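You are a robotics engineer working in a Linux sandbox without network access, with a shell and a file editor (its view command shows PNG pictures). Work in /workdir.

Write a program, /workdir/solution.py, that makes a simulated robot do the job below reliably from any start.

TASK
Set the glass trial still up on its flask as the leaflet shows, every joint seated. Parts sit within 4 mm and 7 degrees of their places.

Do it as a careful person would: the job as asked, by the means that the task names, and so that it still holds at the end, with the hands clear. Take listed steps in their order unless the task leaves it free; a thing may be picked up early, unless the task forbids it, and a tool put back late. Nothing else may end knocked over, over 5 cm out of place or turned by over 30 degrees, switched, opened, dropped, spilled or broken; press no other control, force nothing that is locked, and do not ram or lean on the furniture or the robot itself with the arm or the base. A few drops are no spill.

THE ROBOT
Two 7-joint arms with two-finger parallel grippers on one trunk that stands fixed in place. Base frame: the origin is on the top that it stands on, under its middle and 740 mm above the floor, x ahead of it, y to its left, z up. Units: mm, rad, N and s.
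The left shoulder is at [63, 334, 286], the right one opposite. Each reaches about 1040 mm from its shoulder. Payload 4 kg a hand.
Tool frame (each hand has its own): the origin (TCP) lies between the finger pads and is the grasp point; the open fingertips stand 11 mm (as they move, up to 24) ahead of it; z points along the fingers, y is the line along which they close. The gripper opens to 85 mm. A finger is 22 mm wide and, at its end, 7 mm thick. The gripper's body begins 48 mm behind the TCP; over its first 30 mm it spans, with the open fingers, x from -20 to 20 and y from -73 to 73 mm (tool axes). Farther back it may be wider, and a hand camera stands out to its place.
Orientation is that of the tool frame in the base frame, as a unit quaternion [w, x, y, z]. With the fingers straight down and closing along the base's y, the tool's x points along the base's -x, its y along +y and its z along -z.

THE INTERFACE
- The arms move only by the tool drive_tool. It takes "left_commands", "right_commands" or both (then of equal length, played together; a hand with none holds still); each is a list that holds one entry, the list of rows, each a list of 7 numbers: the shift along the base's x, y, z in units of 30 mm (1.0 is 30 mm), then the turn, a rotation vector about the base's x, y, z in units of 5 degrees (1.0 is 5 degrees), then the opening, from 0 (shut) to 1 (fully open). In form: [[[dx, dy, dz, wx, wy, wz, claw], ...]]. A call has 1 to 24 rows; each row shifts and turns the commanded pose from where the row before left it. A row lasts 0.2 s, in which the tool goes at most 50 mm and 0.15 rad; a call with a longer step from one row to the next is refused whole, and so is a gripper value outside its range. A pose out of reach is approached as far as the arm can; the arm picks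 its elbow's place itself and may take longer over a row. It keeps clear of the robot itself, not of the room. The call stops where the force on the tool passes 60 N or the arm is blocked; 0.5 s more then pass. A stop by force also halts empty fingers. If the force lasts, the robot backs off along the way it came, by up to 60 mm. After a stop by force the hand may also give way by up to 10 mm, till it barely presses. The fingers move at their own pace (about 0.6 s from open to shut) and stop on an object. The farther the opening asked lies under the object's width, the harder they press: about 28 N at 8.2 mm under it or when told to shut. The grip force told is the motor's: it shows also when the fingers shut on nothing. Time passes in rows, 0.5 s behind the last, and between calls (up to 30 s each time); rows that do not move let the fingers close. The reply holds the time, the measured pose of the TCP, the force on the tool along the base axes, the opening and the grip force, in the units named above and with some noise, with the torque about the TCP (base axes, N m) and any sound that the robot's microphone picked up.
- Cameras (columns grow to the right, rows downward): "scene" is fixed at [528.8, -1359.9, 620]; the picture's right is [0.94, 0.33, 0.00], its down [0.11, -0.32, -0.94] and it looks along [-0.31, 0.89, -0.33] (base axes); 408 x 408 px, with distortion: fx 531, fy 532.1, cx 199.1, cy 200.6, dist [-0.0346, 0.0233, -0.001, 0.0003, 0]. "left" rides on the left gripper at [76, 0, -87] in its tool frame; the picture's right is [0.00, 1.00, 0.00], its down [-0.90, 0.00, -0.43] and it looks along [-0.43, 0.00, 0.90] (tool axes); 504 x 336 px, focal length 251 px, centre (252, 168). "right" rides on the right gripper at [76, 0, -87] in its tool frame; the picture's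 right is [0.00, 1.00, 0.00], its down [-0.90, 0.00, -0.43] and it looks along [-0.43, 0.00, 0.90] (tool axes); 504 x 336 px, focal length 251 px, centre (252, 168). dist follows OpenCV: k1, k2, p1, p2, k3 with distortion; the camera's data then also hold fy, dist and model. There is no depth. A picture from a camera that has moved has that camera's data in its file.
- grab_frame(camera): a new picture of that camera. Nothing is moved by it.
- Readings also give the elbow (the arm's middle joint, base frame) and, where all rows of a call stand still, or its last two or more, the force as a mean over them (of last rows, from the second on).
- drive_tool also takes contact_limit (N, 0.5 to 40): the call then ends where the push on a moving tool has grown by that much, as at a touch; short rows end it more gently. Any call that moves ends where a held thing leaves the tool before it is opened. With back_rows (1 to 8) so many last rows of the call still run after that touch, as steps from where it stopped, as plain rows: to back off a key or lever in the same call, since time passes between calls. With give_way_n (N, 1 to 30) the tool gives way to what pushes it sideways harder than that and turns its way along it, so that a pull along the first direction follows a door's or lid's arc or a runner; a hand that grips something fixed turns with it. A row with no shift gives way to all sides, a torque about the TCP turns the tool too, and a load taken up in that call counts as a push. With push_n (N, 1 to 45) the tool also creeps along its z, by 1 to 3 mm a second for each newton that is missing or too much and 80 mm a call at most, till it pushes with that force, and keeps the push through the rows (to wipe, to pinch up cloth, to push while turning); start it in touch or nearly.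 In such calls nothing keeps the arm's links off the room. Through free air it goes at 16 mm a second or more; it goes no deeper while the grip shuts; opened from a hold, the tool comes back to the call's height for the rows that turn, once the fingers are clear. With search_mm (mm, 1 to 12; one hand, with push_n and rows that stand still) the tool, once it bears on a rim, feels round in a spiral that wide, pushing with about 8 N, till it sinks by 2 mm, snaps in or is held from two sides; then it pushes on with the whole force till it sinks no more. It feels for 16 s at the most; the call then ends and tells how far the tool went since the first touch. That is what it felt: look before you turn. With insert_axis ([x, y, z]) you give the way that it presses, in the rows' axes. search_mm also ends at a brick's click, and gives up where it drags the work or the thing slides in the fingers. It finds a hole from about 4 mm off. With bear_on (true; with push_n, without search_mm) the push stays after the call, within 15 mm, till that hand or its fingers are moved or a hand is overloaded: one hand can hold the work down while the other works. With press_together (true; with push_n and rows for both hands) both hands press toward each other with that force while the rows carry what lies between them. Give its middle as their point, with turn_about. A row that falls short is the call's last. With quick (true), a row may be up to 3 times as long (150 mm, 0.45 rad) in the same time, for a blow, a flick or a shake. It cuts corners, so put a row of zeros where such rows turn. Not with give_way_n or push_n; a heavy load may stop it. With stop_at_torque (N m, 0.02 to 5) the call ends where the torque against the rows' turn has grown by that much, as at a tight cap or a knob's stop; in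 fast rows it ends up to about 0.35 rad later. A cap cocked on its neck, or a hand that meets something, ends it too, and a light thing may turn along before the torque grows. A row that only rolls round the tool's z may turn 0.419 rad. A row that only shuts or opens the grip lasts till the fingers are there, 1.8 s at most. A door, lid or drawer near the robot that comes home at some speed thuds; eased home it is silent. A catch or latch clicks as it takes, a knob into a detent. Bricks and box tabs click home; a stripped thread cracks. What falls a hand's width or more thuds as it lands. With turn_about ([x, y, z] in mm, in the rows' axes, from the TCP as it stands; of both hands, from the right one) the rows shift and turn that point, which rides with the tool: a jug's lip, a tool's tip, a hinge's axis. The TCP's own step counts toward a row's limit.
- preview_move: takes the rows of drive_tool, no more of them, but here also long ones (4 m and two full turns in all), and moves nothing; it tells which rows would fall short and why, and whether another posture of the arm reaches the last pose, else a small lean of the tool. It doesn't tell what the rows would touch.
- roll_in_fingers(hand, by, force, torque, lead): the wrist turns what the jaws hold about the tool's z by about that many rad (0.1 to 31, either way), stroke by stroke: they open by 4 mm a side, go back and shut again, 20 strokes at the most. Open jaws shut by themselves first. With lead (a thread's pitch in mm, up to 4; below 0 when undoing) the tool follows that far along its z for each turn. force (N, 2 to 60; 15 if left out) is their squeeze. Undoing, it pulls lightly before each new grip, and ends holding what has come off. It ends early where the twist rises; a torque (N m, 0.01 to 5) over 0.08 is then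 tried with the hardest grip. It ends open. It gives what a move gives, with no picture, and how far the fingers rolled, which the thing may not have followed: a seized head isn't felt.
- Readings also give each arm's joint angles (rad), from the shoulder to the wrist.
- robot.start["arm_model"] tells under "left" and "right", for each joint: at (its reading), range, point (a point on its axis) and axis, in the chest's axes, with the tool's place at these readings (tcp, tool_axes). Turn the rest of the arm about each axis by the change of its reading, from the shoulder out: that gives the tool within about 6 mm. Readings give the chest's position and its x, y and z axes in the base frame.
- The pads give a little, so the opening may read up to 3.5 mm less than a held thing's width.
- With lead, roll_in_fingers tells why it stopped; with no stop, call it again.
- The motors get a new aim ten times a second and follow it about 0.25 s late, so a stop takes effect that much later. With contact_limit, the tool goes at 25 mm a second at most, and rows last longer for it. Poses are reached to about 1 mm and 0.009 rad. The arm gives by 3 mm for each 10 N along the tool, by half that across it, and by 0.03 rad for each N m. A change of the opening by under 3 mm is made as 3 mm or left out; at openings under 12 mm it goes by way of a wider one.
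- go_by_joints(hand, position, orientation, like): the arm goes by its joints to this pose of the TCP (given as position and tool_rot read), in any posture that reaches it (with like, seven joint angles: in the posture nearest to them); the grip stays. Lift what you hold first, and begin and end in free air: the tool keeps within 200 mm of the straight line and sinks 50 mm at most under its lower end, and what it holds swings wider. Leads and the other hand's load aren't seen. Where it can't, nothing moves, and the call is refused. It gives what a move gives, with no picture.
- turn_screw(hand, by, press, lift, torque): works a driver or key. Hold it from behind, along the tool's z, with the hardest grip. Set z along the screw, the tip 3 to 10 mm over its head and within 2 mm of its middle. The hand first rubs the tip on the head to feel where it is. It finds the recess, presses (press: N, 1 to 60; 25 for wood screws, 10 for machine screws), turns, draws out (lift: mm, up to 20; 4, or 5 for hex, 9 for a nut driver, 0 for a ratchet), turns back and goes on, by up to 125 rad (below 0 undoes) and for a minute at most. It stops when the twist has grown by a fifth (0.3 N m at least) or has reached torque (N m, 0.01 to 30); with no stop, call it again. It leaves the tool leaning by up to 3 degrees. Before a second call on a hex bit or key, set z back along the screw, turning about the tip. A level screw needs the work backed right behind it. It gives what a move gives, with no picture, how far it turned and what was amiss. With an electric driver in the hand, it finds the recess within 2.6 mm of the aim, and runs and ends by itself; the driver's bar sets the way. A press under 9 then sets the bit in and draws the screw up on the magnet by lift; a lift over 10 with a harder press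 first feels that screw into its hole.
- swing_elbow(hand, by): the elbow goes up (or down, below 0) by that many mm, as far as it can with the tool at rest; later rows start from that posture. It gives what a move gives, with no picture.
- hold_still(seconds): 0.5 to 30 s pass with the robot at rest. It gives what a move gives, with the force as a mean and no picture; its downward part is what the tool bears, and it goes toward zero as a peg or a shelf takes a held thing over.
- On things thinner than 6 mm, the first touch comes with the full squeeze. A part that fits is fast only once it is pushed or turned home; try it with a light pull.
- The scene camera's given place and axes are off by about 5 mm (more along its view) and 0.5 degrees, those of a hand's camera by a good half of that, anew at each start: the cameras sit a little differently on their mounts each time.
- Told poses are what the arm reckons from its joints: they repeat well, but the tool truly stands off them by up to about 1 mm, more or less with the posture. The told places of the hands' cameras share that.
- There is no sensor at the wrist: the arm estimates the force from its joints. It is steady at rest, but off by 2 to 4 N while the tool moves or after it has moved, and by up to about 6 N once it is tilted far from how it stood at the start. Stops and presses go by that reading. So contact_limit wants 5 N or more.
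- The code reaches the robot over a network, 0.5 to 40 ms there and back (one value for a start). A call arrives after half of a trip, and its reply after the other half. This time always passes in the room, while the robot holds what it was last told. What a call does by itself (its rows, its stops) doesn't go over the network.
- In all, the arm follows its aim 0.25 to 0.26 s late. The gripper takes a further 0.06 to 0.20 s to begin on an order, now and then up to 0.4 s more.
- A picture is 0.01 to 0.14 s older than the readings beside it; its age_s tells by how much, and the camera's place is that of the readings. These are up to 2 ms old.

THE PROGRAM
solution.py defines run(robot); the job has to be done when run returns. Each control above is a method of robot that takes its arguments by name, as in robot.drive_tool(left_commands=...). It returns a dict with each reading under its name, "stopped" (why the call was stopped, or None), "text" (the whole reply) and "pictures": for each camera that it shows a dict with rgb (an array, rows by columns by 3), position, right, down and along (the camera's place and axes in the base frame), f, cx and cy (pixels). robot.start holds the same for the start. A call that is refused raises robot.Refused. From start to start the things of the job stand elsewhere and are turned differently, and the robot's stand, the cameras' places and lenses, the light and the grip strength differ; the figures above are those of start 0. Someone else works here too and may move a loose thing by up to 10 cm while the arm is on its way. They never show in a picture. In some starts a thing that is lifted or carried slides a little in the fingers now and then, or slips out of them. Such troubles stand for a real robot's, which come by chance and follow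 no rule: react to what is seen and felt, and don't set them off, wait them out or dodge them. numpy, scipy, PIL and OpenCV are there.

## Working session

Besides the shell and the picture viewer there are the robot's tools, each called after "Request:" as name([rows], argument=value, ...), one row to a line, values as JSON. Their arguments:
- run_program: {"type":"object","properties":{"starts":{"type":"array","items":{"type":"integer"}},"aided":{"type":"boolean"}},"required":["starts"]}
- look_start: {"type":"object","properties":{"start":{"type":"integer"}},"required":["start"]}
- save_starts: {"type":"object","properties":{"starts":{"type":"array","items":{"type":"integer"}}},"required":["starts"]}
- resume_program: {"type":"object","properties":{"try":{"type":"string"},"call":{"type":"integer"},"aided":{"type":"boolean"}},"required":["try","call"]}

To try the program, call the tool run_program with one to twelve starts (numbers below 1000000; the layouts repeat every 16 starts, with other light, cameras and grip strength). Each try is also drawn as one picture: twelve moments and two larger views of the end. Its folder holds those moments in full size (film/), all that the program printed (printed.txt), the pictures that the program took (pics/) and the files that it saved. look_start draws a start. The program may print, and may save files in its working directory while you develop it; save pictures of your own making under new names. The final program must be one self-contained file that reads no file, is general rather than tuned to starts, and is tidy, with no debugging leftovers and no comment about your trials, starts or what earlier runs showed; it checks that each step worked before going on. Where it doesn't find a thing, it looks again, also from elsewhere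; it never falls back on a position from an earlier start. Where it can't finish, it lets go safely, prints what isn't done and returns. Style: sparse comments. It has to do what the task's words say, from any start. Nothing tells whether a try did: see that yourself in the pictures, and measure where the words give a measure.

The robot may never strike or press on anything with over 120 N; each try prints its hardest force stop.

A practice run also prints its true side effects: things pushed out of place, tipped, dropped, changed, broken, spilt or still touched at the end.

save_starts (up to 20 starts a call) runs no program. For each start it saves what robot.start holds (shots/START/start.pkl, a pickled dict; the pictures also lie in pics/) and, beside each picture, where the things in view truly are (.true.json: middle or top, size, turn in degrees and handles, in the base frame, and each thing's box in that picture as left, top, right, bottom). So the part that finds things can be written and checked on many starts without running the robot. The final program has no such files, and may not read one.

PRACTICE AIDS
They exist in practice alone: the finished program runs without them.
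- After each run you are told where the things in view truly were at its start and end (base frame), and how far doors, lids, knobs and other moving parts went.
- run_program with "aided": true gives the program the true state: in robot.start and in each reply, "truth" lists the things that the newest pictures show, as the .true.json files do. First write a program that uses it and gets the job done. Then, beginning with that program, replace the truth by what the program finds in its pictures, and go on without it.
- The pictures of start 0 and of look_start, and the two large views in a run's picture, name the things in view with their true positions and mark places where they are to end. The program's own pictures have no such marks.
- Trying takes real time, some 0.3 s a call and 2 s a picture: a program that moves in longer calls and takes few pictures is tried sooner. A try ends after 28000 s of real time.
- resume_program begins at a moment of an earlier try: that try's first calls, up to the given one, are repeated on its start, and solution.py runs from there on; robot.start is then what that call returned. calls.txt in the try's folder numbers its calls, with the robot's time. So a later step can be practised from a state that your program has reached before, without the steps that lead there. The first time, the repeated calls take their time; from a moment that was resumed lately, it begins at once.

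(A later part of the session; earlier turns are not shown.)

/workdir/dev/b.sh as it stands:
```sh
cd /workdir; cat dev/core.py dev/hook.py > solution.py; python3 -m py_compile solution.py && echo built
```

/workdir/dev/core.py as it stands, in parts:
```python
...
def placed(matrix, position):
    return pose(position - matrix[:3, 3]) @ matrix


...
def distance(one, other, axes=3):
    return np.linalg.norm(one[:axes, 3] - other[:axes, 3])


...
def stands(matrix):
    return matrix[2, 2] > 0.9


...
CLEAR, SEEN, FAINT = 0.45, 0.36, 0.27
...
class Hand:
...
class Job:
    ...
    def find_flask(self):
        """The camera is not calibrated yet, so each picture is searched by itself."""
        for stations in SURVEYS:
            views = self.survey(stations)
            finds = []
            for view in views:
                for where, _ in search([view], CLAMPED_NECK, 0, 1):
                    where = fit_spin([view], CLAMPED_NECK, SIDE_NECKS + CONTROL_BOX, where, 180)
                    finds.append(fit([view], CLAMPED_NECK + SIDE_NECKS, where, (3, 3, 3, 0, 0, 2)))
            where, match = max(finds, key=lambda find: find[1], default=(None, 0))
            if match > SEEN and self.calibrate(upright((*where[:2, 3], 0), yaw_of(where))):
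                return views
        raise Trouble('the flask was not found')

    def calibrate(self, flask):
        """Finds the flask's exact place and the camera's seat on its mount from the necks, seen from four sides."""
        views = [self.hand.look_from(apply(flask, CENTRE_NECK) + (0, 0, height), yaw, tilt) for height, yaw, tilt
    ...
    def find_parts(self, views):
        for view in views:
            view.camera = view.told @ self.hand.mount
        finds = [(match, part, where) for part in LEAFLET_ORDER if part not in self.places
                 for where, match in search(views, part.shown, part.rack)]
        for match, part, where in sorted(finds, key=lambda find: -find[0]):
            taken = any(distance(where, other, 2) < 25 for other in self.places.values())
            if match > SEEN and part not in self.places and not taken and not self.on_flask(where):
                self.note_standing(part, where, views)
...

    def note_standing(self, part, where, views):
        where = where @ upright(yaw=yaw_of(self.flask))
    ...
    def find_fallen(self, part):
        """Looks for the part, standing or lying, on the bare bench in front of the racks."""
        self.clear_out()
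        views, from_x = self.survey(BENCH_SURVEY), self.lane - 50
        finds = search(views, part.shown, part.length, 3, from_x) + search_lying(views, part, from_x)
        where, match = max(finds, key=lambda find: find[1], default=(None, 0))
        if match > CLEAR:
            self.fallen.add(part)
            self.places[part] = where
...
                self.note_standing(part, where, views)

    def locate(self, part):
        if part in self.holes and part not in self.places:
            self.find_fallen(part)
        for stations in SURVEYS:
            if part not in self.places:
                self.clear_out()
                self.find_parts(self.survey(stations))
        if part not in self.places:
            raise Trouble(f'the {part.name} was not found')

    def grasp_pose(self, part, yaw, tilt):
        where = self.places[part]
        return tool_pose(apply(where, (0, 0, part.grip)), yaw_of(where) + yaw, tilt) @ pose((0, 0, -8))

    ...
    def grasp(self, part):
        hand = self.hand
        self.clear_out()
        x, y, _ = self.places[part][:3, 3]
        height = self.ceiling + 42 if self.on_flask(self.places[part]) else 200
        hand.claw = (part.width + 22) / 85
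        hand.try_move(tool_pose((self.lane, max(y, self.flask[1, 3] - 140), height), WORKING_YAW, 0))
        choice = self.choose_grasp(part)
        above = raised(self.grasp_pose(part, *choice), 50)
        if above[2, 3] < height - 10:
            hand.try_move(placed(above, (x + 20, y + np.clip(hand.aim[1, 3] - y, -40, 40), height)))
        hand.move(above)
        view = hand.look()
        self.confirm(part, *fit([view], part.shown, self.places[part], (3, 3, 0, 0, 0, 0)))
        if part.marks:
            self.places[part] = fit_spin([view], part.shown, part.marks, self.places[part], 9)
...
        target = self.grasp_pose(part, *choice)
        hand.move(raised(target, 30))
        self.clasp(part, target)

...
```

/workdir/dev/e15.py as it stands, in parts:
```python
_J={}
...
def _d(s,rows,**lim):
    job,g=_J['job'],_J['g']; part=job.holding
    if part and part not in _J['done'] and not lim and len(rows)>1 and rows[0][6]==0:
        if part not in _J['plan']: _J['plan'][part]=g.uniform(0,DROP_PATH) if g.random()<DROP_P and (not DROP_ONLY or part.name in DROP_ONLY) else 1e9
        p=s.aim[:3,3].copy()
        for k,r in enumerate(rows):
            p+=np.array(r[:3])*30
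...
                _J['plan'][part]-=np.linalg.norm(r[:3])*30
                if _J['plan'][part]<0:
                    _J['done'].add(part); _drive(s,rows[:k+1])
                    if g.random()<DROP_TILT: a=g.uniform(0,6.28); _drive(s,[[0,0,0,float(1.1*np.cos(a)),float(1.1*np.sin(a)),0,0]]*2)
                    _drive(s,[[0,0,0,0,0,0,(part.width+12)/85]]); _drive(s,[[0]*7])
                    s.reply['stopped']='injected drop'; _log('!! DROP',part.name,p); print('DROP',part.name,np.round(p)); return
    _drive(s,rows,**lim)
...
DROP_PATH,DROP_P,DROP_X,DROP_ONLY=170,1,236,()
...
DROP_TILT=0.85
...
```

```bash
cd /workdir && python3 - <<'EOF'
s=open('dev/core.py').read()
def rep(a,b,n=1):
    global s
    assert s.count(a)==n,(s.count(a),a)
    s=s.replace(a,b)
rep('''        self.holes.setdefault(part, where)
''','')
rep('''                self.note_standing(part, where, views)

    def note_standing''','''                self.note_standing(part, where, views)
                self.holes[part] = placed(self.flask, where[:3, 3])

    def note_standing''')
rep('''        target = self.grasp_pose(part, *choice)
''','''        if distance(self.places[part], self.holes[part]) < 10:
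            self.holes[part] = placed(self.flask, self.places[part][:3, 3])
        target = self.grasp_pose(part, *choice)
''')
rep('''        where, match = max(finds, key=lambda find: find[1])
        if match > CLEAR and stands(where):
            self.note_standing(part, where, views)
        elif match > CLEAR:
            self.places[part] = where
''','''        where, match = max(finds, key=lambda find: find[1], default=(None, 0))
        if match > CLEAR:
            self.fallen.add(part)
            self.places[part] = where
            if stands(where):
                self.note_standing(part, where, views)
''')
rep('''            self.fallen.add(part)
            self.find_fallen(part)
''','''            self.find_fallen(part)
''')
open('dev/core.py','w').write(s)
e=open('dev/e15.py').read()
e=e.replace("if p[0]>DROP_X:","if DROP_X<p[0]<DROP_XMAX:")+"DROP_XMAX=1e9\n"
open('dev/e15.py','w').write(e)
EOF
cat > dev/e15b.py <<'EOF'
DROP_P=0.5; DROP_X=0; DROP_XMAX=170; DROP_TILT=0
_u=_d
def _d2(s,rows,**lim):
    p=_J['job'].holding; g=_J['g']
    if p and p not in _J['plan']: _J['plan'][p]=g.choice([g.uniform(0,30),g.uniform(p.length+60,p.length+260),1e9],p=[.35,.45,.2])
    _u(s,rows,**lim)
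Hand.drive=_d2
EOF
cat dev/core.py dev/hook.py dev/e15.py dev/e15b.py > solution.py; python3 -m py_compile solution.py && echo ok; awk 'length>120' dev/core.py; cp dev/core.py dev/core_v5a.py
```

```text
ok
```

Request:
run_program(starts=[24,25,26,27,28,29], aided=true)

```text
start 24: the program ran to its end; ended at 444 s after 352 calls; force stops 0; side effects: bs finger on the floor; picture: runs/037_start24/film.png
truly, at the start (base frame, mm): packed column middle [165.0, 137.0, 66.0], turned 90.0 degrees; still head middle [171.0, -371.0, 68.0], turned 90.0 degrees; cold finger middle [165.0, 5.0, 51.0], turned 90.0 degrees; thermometer adapter middle [165.0, 71.0, 52.0], turned 90.0 degrees; thermometer middle [165.0, -502.0, 81.0], turned 90.0 degrees; feed funnel middle [166.0, -437.0, 76.0], turned 90.0 degrees; stopper middle [165.0, -305.0, 49.0], turned 90.0 degrees
truly, at the end (base frame, mm): packed column middle [115.0, -150.0, 156.0], turned 91.0 degrees; still head middle [121.0, -149.0, 214.0], turned 93.0 degrees; thermometer adapter middle [114.0, -190.0, 138.0], turned 90.0 degrees; thermometer middle [114.0, -190.0, 148.0], turned 90.0 degrees; feed funnel middle [116.0, -110.0, 162.0], turned 92.0 degrees; stopper middle [115.0, -110.0, 211.0], turned 89.0 degrees; trial still leaflet middle [-164.0, -445.0, 133.0], turned 98.0 degrees
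DROP thermometer adapter [164.  70.  93.]
thermometer adapter: injected drop
DROP thermometer [ 166. -497.  169.]
thermometer: injected drop
thermometer: it slipped out of the fingers
thermometer: it is turned by -11 degrees
DROP stopper [ 115. -110.  295.]
stopper: it slipped out of the fingers
stopper: it is turned by -5 degrees
DROP still head [ 119. -148.  334.]
still head: it slipped out of the fingers
still head: it slid in the fingers
still head: it slid in the fingers
cold finger: it sits askew
DROP cold finger [ 146. -151.  349.]
cold finger: it slipped out of the fingers
Stopped: the cold finger was not found
Not done: cold finger

start 25: the program ran to its end; ended at 159 s after 118 calls; force stops 0; side effects: none; picture: runs/037_start25/film.png
truly, at the start (base frame, mm): packed column middle [165.0, 137.0, 66.0], turned 90.0 degrees; still head middle [171.0, -371.0, 68.0], turned 90.0 degrees; cold finger middle [165.0, 5.0, 51.0], turned 90.0 degrees; thermometer adapter middle [165.0, 71.0, 52.0], turned 90.0 degrees; thermometer middle [165.0, -502.0, 81.0], turned 90.0 degrees; feed funnel middle [166.0, -437.0, 76.0], turned 90.0 degrees; stopper middle [165.0, -305.0, 49.0], turned 90.0 degrees
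truly, at the end (base frame, mm): packed column middle [165.0, 137.0, 66.0], turned 90.0 degrees; still head middle [171.0, -371.0, 68.0], turned 90.0 degrees; cold finger middle [165.0, 5.0, 51.0], turned 90.0 degrees; thermometer adapter middle [116.0, -191.0, 138.0], turned 90.0 degrees; thermometer middle [116.0, -191.0, 148.0], turned 90.0 degrees; feed funnel middle [25.0, -217.0, 17.0], turned 175.0 degrees; stopper middle [165.0, -305.0, 49.0], turned 90.0 degrees; trial still leaflet middle [-127.0, -409.0, 133.0], turned 89.0 degrees
DROP feed funnel [ 117. -103.  319.]
feed funnel: it slipped out of the fingers
feed funnel: it is not where it was seen
Stopped: the feed funnel was not found
Not done: feed funnel, stopper, packed column, still head, cold finger

start 26: the program ran to its end; ended at 374 s after 307 calls; force stops 0; side effects: none; picture: runs/037_start26/film.png
truly, at the start (base frame, mm): packed column middle [165.0, 137.0, 66.0], turned 90.0 degrees; still head middle [171.0, -371.0, 68.0], turned 90.0 degrees; cold finger middle [165.0, 5.0, 51.0], turned 90.0 degrees; thermometer adapter middle [165.0, 71.0, 52.0], turned 90.0 degrees; thermometer middle [165.0, -502.0, 81.0], turned 90.0 degrees; feed funnel middle [167.0, -437.0, 76.0], turned 90.0 degrees; stopper middle [165.0, -305.0, 49.0], turned 90.0 degrees
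truly, at the end (base frame, mm): packed column middle [115.0, -150.0, 156.0], turned 91.0 degrees; still head middle [122.0, -150.0, 214.0], turned 90.0 degrees; cold finger middle [116.0, -150.0, 257.0], turned 90.0 degrees; thermometer adapter middle [114.0, -189.0, 138.0], turned 90.0 degrees; thermometer middle [114.0, -189.0, 148.0], turned 19.0 degrees; feed funnel middle [116.0, -110.0, 162.0], turned 91.0 degrees; stopper middle [115.0, -110.0, 211.0], turned 89.0 degrees; trial still leaflet middle [-168.0, -361.0, 133.0], turned 92.0 degrees
DROP thermometer [ 168. -498.  149.]
thermometer: injected drop
thermometer: it slid in the fingers
thermometer: it is turned by -7 degrees
feed funnel: it slid in the fingers
DROP stopper [ 166. -304.  118.]
stopper: injected drop
stopper: it slipped out of the fingers
DROP packed column [ 115. -149.  311.]
packed column: it slipped out of the fingers
DROP still head [ 117. -149.  334.]
still head: it slipped out of the fingers
The still is set up.

start 27: the program ran to its end; ended at 532 s after 392 calls; force stops 0; side effects: bs finger on the floor; picture: runs/037_start27/film.png
truly, at the start (base frame, mm): packed column middle [165.0, 137.0, 66.0], turned 90.0 degrees; still head middle [171.0, -371.0, 68.0], turned 90.0 degrees; cold finger middle [165.0, 5.0, 51.0], turned 90.0 degrees; thermometer adapter middle [165.0, 71.0, 52.0], turned 90.0 degrees; thermometer middle [165.0, -502.0, 81.0], turned 90.0 degrees; feed funnel middle [166.0, -437.0, 76.0], turned 90.0 degrees; stopper middle [165.0, -305.0, 49.0], turned 90.0 degrees
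truly, at the end (base frame, mm): packed column middle [115.0, -150.0, 156.0], turned 94.0 degrees; still head middle [121.0, -150.0, 214.0], turned 89.0 degrees; cold finger middle [656.0, -374.0, -726.0], turned 95.0 degrees; thermometer adapter middle [116.0, -190.0, 138.0], turned 90.0 degrees; thermometer middle [116.0, -190.0, 148.0], turned 91.0 degrees; feed funnel middle [117.0, -110.0, 162.0], turned 90.0 degrees; stopper middle [115.0, -110.0, 211.0], turned -60.0 degrees; trial still leaflet middle [-132.0, -433.0, 133.0], turned 91.0 degrees
DROP thermometer adapter [164.  70. 102.]
thermometer adapter: injected drop
thermometer adapter: it slipped out of the fingers
DROP thermometer [ 166. -498.  177.]
thermometer: injected drop
thermometer: it slipped out of the fingers
thermometer: it is turned by -15 degrees
DROP feed funnel [ 166. -433.  151.]
feed funnel: injected drop
DROP stopper [ 152. -109.  295.]
stopper: it slipped out of the fingers
stopper: it is not where it was seen
stopper: it is turned by 3 degrees
DROP packed column [165. 137. 133.]
packed column: injected drop
packed column: it slipped out of the fingers
DROP still head [ 168. -370.  121.]
still head: injected drop
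DROP cold finger [ 151. -149.  352.]
cold finger: it slipped out of the fingers
cold finger: it is not where it was seen
Stopped: the cold finger was not found
Not done: cold finger

start 28: the program ran to its end; ended at 385 s after 305 calls; force stops 0; side effects: none; picture: runs/037_start28/film.png
truly, at the start (base frame, mm): packed column middle [165.0, 137.0, 66.0], turned 90.0 degrees; still head middle [171.0, -371.0, 68.0], turned 90.0 degrees; cold finger middle [165.0, 5.0, 51.0], turned 90.0 degrees; thermometer adapter middle [165.0, 71.0, 52.0], turned 90.0 degrees; thermometer middle [165.0, -502.0, 81.0], turned 90.0 degrees; feed funnel middle [166.0, -437.0, 76.0], turned 90.0 degrees; stopper middle [165.0, -305.0, 49.0], turned 90.0 degrees
truly, at the end (base frame, mm): packed column middle [115.0, -150.0, 156.0], turned 89.0 degrees; still head middle [121.0, -150.0, 214.0], turned 89.0 degrees; cold finger middle [115.0, -150.0, 257.0], turned 90.0 degrees; thermometer adapter middle [116.0, -190.0, 138.0], turned 90.0 degrees; thermometer middle [116.0, -191.0, 148.0], turned 89.0 degrees; feed funnel middle [117.0, -110.0, 162.0], turned 90.0 degrees; stopper middle [115.0, -110.0, 211.0], turned 90.0 degrees; trial still leaflet middle [-155.0, -345.0, 133.0], turned 78.0 degrees
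DROP thermometer [ 166. -499.  167.]
thermometer: injected drop
thermometer: it slipped out of the fingers
thermometer: it is turned by -15 degrees
DROP feed funnel [ 166. -436.  143.]
feed funnel: injected drop
DROP stopper [ 166. -304.   99.]
stopper: injected drop
stopper: it slipped out of the fingers
DROP packed column [166. 135. 124.]
packed column: injected drop
DROP still head [ 119. -150.  257.]
DROP cold finger [ 115. -151.  352.]
cold finger: it slipped out of the fingers
The still is set up.

start 29: the program ran to its end; ended at 266 s after 223 calls; force stops 0; side effects: none; picture: runs/037_start29/film.png
truly, at the start (base frame, mm): packed column middle [165.0, 137.0, 66.0], turned 90.0 degrees; still head middle [171.0, -371.0, 68.0], turned 90.0 degrees; cold finger middle [165.0, 5.0, 51.0], turned 90.0 degrees; thermometer adapter middle [165.0, 71.0, 52.0], turned 90.0 degrees; thermometer middle [165.0, -502.0, 81.0], turned 90.0 degrees; feed funnel middle [167.0, -437.0, 76.0], turned 90.0 degrees; stopper middle [165.0, -305.0, 49.0], turned 90.0 degrees
truly, at the end (base frame, mm): packed column middle [115.0, -150.0, 156.0], turned 90.0 degrees; still head middle [121.0, -149.0, 214.0], turned 90.0 degrees; cold finger middle [116.0, -149.0, 257.0], turned 90.0 degrees; thermometer adapter middle [116.0, -190.0, 138.0], turned 90.0 degrees; thermometer middle [116.0, -190.0, 148.0], turned 90.0 degrees; feed funnel middle [117.0, -110.0, 162.0], turned 90.0 degrees; stopper middle [115.0, -110.0, 211.0], turned 90.0 degrees; trial still leaflet middle [-182.0, -410.0, 133.0], turned 87.0 degrees
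DROP feed funnel [ 117. -105.  280.]
feed funnel: it slipped out of the fingers
DROP still head [ 168. -371.  131.]
still head: injected drop
The still is set up.
```

```bash
cd /workdir; md5sum dev/core*.py solution.py; sed -n 1,330p dev/core.py
```

```text
bce85f08938d7eb145f74615c82bfe52  dev/core.py
d86cf9a524848f323ade3d7cf67c3d05  dev/core_v1.py
4833a9bdf4f9ca5ae7622a8d227d8b54  dev/core_v2.py
db700b6fa12ff84f181be8731c41974e  dev/core_v3.py
c4f21bd7cdfb36decb8a27f96e8e2d34  dev/core_v4.py
bce85f08938d7eb145f74615c82bfe52  dev/core_v5a.py
60d677d64bc7217f93fdd9e3663ea96c  solution.py
"""Sets the trial still up on its flask, with the left arm and its hand camera. Units: mm and degrees."""
from contextlib import suppress
from dataclasses import dataclass, field
from itertools import product

import cv2
import numpy as np
from scipy.optimize import least_squares
from scipy.spatial.transform import Rotation


class Trouble(Exception):
    pass


# Poses

def pose(position=(0, 0, 0), turn=(0, 0, 0)):
    """A 4 x 4 pose from a position and a rotation vector."""
    matrix = np.eye(4)
    matrix[:3, :3] = Rotation.from_rotvec(np.radians(turn)).as_matrix()
    matrix[:3, 3] = position
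    return matrix


def upright(position=(0, 0, 0), yaw=0):
    return pose(position, (0, 0, yaw))


def tool_pose(position, yaw, tilt):
    """Fingers down, the camera looking along the yaw, and the fingers raised toward that way by the tilt."""
    return upright(position, yaw) @ pose(turn=(0, -tilt, 0)) @ np.diag([-1, 1, -1, 1])


def lying(heading):
    """Tips a part over, so that its top end points along the heading."""
    return upright(yaw=heading) @ pose(turn=(0, 90, 0))


def raised(matrix, by):
    return pose((0, 0, by)) @ matrix


def placed(matrix, position):
    return pose(position - matrix[:3, 3]) @ matrix


def apply(matrix, points):
    return np.asarray(points) @ matrix[:3, :3].T + matrix[:3, 3]


def distance(one, other, axes=3):
    return np.linalg.norm(one[:axes, 3] - other[:axes, 3])


def turn_of(matrix):
    return np.degrees(Rotation.from_matrix(matrix[:3, :3]).as_rotvec())


def yaw_of(matrix):
    return np.degrees(np.arctan2(-matrix[0, 1], matrix[1, 1]))


def heading_of(matrix):
    return np.degrees(np.arctan2(matrix[1, 2], matrix[0, 2]))


def stands(matrix):
    return matrix[2, 2] > 0.9


def wrap(angle, period=360):
    return (angle + period / 2) % period - period / 2


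# The glassware, as convex solids: each a colour and a cloud of points

WHITE, BLACK, RED, GREEN, BLUE, YELLOW, LIGHT_BLUE = range(7)
WORKING_YAW, MIDDLE_YAW = -112.5, -157.5


def rod(colour, start, start_radius, end, end_radius):
    across = np.linalg.svd(np.subtract(end, start)[None])[2][1:]
    angle = np.linspace(0, 2 * np.pi, 48, endpoint=False)
    circle = np.c_[np.cos(angle), np.sin(angle)] @ across
    return colour, np.r_[start + start_radius * circle, end + end_radius * circle]


def band(colour, low, low_radius, high, high_radius=None):
    return rod(colour, (0, 0, low), low_radius, (0, 0, high), high_radius or low_radius)


def block(colour, xs, ys, zs):
    return colour, np.array(list(product(xs, ys, zs)), float)


def rim(top):
    return [band(WHITE, top - 0.8, 13.1, top), band(BLACK, top - 0.01, 9.6, top)]


def top_of(solids):
    return max(cloud[:, 2].max() for _, cloud in solids)


def moved(solids, matrix):
    return [(colour, apply(matrix, cloud)) for colour, cloud in solids]


@dataclass(eq=False)
class Part:
    """A part's frame has z along its axis, its origin under the collar and x toward the still's front."""
    name: str
    seat: object  # a neck of the flask, or the part that takes it
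    crown: list
    height: float
    grip: float
    width: float
    body: list = field(default_factory=lambda: COLLAR)
    stem: list = field(default_factory=lambda: CONE)
    length: float = 24
    marks: list = field(default_factory=list)  # what shows which way it faces
    period: float = 360
    rack: float = 50
    yaw: float = WORKING_YAW
    tilts: tuple = (0, 10, 20, 30, 40)

    @property
    def shown(self):
        return self.crown + self.body

    @property
    def lying_grip(self):
        """Off the bench only a corner of the pads gets hold, so it has to be near the top end."""
        return max(self.grip, top_of(self.crown) - 5)

    @property
    def profile(self):
        socket = [band(WHITE, self.height - 23, 10.3, self.height, 12.3)]
        return (socket if self.crown[0][0] == WHITE else self.crown) + self.body + self.stem


LEFT_NECK, CENTRE_NECK, RIGHT_NECK = NECKS = (0, -40, 136), (0, 0, 140), (0, 40, 136)
CLAMPED_NECK = rim(140) + [band(RED, 118.5, 15, 125)]
SIDE_NECKS = moved(rim(0), pose(LEFT_NECK)) + moved(rim(0), pose(RIGHT_NECK))
CONTROL_BOX = [block(WHITE, (60, 89), (-43, 43), (1, 42))]
CONE = [band(WHITE, -24, 7.7, 0, 9.4)]
COLLAR = [band(WHITE, 0, 13.5, 4)]
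BARB = [rod(BLUE, (0, 6, 30), 3.3, (0, 7.7, 37.6), 3.3), rod(BLUE, (0, 7.7, 37.6), 4.1, (0, 9.8, 45.4), 3.2),
        rod(LIGHT_BLUE, (0, 9.8, 45.4), 3.1, (0, 9.83, 45.5), 3.1)]
TICK_PITCH, TICK_RADIUS, TICK_END = 1.82, 3.2, 20
FLUTES = 12

ADAPTER = Part('thermometer adapter', LEFT_NECK, [band(RED, 14, 11, 28)], height=28, grip=26, width=21)
THERMOMETER = Part('thermometer', ADAPTER, [band(YELLOW, 12, 3, 61), band(BLACK, 0, 6.5, 12)],
                   height=62, grip=36, width=6, body=[], stem=[band(YELLOW, -82, 3, 0), band(RED, -93, 3, -82)],
                   length=94, rack=97, tilts=(36, 30, 44))
FUNNEL = Part('feed funnel', RIGHT_NECK, rim(76), height=76, grip=65, width=24,
              marks=[block(BLUE, (10.4, 17.7), (-2, 2), (6.7, 23))], tilts=(25, 35, 15))
STOPPER = Part('stopper', FUNNEL, [band(GREEN, 6, 10, 21)], height=21, grip=24, width=21, tilts=(15, 25, 5, 35))
COLUMN = Part('packed column', CENTRE_NECK, rim(56), height=56, grip=48, width=24, tilts=(0, 10))
HEAD = Part('still head', COLUMN, rim(60), height=60, grip=55, width=24,
            body=[band(YELLOW, 13, 16, 16, 18.3)], stem=COLLAR + CONE,
            marks=[rod(BLACK, (17.6, 0, 27.8), 3.7, (29.7, 0, 32.6), 3.7)], yaw=MIDDLE_YAW, tilts=(20, 30, 40))
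COLD_FINGER = Part('cold finger', HEAD, [band(BLUE, 19.7, 12, 30.3)], height=46, grip=29, width=24,
                   stem=CONE + [band(WHITE, -43, 4.5, -24)], length=44,
                   marks=BARB + moved(BARB, upright(yaw=180)), period=180)
LEAFLET_ORDER = [ADAPTER, THERMOMETER, FUNNEL, STOPPER, COLUMN, HEAD, COLD_FINGER]


# Seeing

CLEAR, SEEN, FAINT = 0.45, 0.36, 0.27


class View:
    def __init__(self, picture, mount):
        r, g, b = np.asarray(picture['rgb'], np.float32).transpose(2, 0, 1)
        tints = [r - g - abs(g - b), g - np.maximum(r, b), b - np.maximum(r, g), np.minimum(r, g) - b]
        self.layers = [(r + g + b) / 3, -(r + g + b) / 3, *np.maximum(tints, 0), np.clip(4 * tints[2] - 20, 0, b)]
        self.size = np.array(r.shape[::-1])
        self.told = np.eye(4)
        self.told[:3] = np.array([picture[k] for k in ('right', 'down', 'along', 'position')]).T
        self.focal, self.centre = picture['f'], np.array([picture['cx'], picture['cy']])
        self.camera = self.told @ mount
        self.slopes = {}

    def pixels(self, points):
        local = (points - self.camera[:3, 3]) @ self.camera[:3, :3]
        return self.focal * local[..., :2] / np.maximum(local[..., 2:], 1) + self.centre

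    def shows(self, points):
        """Whether the points lie in the part of the picture that the fingers never cover."""
        flat = self.pixels(points) / self.size
        return ((flat > 0.03) & (flat < (0.97, 0.6))).all()

    def sample(self, colour, where, radius, angle, height):
        """The strength of a colour on a grid of points round a pose's axis."""
        points = np.dstack(np.broadcast_arrays(radius * np.cos(angle), radius * np.sin(angle), height))
        flat = self.pixels(apply(where, points))
        return cv2.remap(self.layers[colour], flat.astype(np.float32), None, cv2.INTER_CUBIC)

    def outline(self, solids, where):
        """Points on the solids' visible outline, with their inward directions in the picture and their colours."""
        shapes = []
        for colour, cloud in moved(solids, where):
            flat = self.pixels(cloud)
            order = cv2.convexHull(flat.astype(np.float32), returnPoints=False)[:, 0]
            sides = flat[np.roll(order, -1)] - flat[order]
            length = np.linalg.norm(sides, axis=1) + 1e-6
            inward = sides[:, ::-1] * (-1, 1) / length[:, None]
            ends = np.cumsum(length)
            along = np.arange(0, ends[-1], max(1.5, ends[-1] / 120))
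            k = np.searchsorted(ends, along)
            rest = ((ends[k] - along) / length[k])[:, None]
            points = rest * cloud[order[k]] + (1 - rest) * cloud[np.roll(order, -1)[k]]
            depth = np.linalg.norm(cloud.mean(0) - self.camera[:3, 3])
            shapes.append((colour, depth, points, inward[k], inward, (inward * flat[order]).sum(1)))
        found = []
        for colour, depth, points, normals, _, _ in shapes:
            shown = np.ones(len(points), bool)
            for other_colour, other_depth, other, _, inward, bounds in shapes:
                if other is not points and (other_colour == colour or other_depth < depth - 1):
                    shown &= (self.pixels(points) @ inward.T < bounds - 1).any(1)
            found.append((points[shown], normals[shown], np.full(shown.sum(), colour)))
        return [np.concatenate(column) for column in zip(*found)]

    def match(self, points, inward, colours, blur):
        """For each set of outline points, the mean strength (up to 1) of the edges under them."""
        if blur not in self.slopes:
            soft = [cv2.GaussianBlur(layer, (0, 0), blur) * float(np.hypot(blur, 1) / 8) for layer in self.layers]
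            self.slopes[blur] = np.vstack([np.dstack([cv2.Sobel(s, -1, 1, 0), cv2.Sobel(s, -1, 0, 1)]) for s in soft])
        flat = np.clip(self.pixels(points), 0, self.size - 1)
        flat[..., 1] += colours * self.size[1]
        slope = cv2.remap(self.slopes[blur], flat.astype(np.float32), None, cv2.INTER_LINEAR)
        step = slope[..., 0] * inward[:, 0] + slope[..., 1] * inward[:, 1]
        return (step / (abs(step) + 12)).mean(-1)


def fit(views, solids, guess, spread, pivot=0):
    """The pose near the guess whose outline lies best on the pictures' edges, and its match.

    The spread is the guess's doubt along and about its own axes; it turns about the pivot's height.
    """
    random = np.random.default_rng(0)
    spread = np.array(spread, float)
    free = np.flatnonzero(spread)
    solids = moved(solids, pose((0, 0, -pivot)))
    base = best = guess @ pose((0, 0, pivot))
    mean, cov = np.zeros(len(free)), np.eye(len(free))
    for blur, counts in ((2.0, (1200, 400, 400, 400)), (1.2, (300,) * 4), (0.7, (300,) * 4)):
        outlines = [view.outline(solids, best) for view in views]
        cov = cov + np.diag(np.minimum(1, 0.3 * blur / spread[free]) ** 2)
        for count in counts:
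            draws = np.r_[[mean], random.multivariate_normal(mean, cov, count)]
            moves = np.zeros((len(draws), 6))
            moves[:, free] = draws * spread[free]
            turns = base[:3, :3] @ Rotation.from_rotvec(np.radians(moves[:, 3:])).as_matrix() @ best[:3, :3].T
            shifts = apply(base, moves[:, :3])[:, None]
            match = np.mean([view.match((points - best[:3, 3]) @ turns.transpose(0, 2, 1) + shifts, *rest, blur)
                             for view, (points, *rest) in zip(views, outlines)], 0)
            elite = np.argsort(0.002 * (draws ** 2).sum(1) - match)[:30]
            mean = draws[elite[:10]].mean(0)
            cov = 1.5 * (draws[elite] - mean).T @ (draws[elite] - mean) / len(elite)
        move = moves[elite[:10]].mean(0)
        best = base @ pose(move[:3], move[3:])
    return best @ pose((0, 0, -pivot)), match[elite[0]]


def fit_spin(views, solids, marks, where, span):
    """Turns a pose about its own axis, by the span at most, till the marks lie on the pictures' edges."""
    def match(angle, blur):
        total = 0
        for view in views:
            points, *rest = view.outline(solids + marks, where @ upright(yaw=angle))
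            total += len(points) * view.match(points[None], *rest, blur)[0]
        return total

    angles = np.arange(-span, span + 1, 3.0)
    rough = angles[np.argmax([match(angle, 1.2) for angle in angles])]
    angles = rough + np.arange(-4, 4.1, 0.5)
    matches = np.array([match(angle, 0.7) for angle in angles])
    return where @ upright(yaw=np.average(angles, weights=np.exp(matches - matches.max())))


def scale_spin(view, seat):
    """How far the thermometer is turned in its seat, from where round the stem its short ticks end."""
    where, _ = fit([view], THERMOMETER.crown, seat, (0, 2, 2, 1, 0, 0), THERMOMETER.grip)
    spins, heights = np.arange(-45, 46), np.arange(18, 54, 0.2)
    shade = view.sample(WHITE, where, TICK_RADIUS, np.radians(spins + TICK_END), heights[:, None])
    ripple = abs(np.exp(2j * np.pi * heights / TICK_PITCH) @ (shade / shade.mean(0) - 1))
    return spins[8 + np.argmax(ripple[:-16] - ripple[16:])]


def flute_spin(view, seat):
    """How far the stopper is turned in its seat, from the flutes at the foot of its knob."""
    where, _ = fit([view], STOPPER.crown, seat, (2, 2, 1, 0, 0, 0))
    x, y, _ = apply(np.linalg.inv(where), view.camera[:3, 3])
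    angles = np.arctan2(y, x) + np.radians(np.arange(-90, 91))
    tint = view.sample(GREEN, where, np.linspace(8.8, 11.2, 13)[:, None], angles, 6.5).mean(0)
    ripple = (tint - np.polyval(np.polyfit(angles, tint, 4), angles)) * np.hanning(len(angles))
    return np.angle(ripple @ np.exp(1j * FLUTES * angles), deg=True) / FLUTES


SPIN_GAUGES = {THERMOMETER: scale_spin, STOPPER: flute_spin}


def showing(views, points):
    return [view for view in views if view.shows(points)] or views


def search(views, solids, height, count=3, from_x=0):
    """The likeliest places on the bench of solids whose origin is at this height, each with its match."""
    tile = np.array(list(product(range(-24, 24, 3), range(-24, 24, 3), [0])), float)
    span = np.array([(0, 0, 0), (0, 0, top_of(solids))])
    peaks = []
    for middle in np.array(list(product(np.arange(from_x + 24, 380, 48), range(-720, 480, 48), [height])), float):
        scores = []
        for view in views:
            if view.shows(middle + span):
                points, *rest = view.outline(solids, pose(middle))
                scores.append(view.match(points[::2] + tile[:, None], *(r[::2] for r in rest), 1.2))
        if scores:
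            score = np.sum(scores, 0) / (len(scores) + 0.3)
            peaks.append((score.max(), middle + tile[score.argmax()]))
    places = [place for _, place in sorted(peaks, key=lambda peak: -peak[0])[:count]]
    return [fit(showing(views, place + span), solids, pose(place), (2, 2, 0, 0, 0, 0)) for place in places]


def fit_lying(views, part, guess):
    return fit(showing(views, guess[:3, 3]), part.profile, guess, (2, 4, 4, 5, 5, 0), (part.height - part.length) / 2)
```

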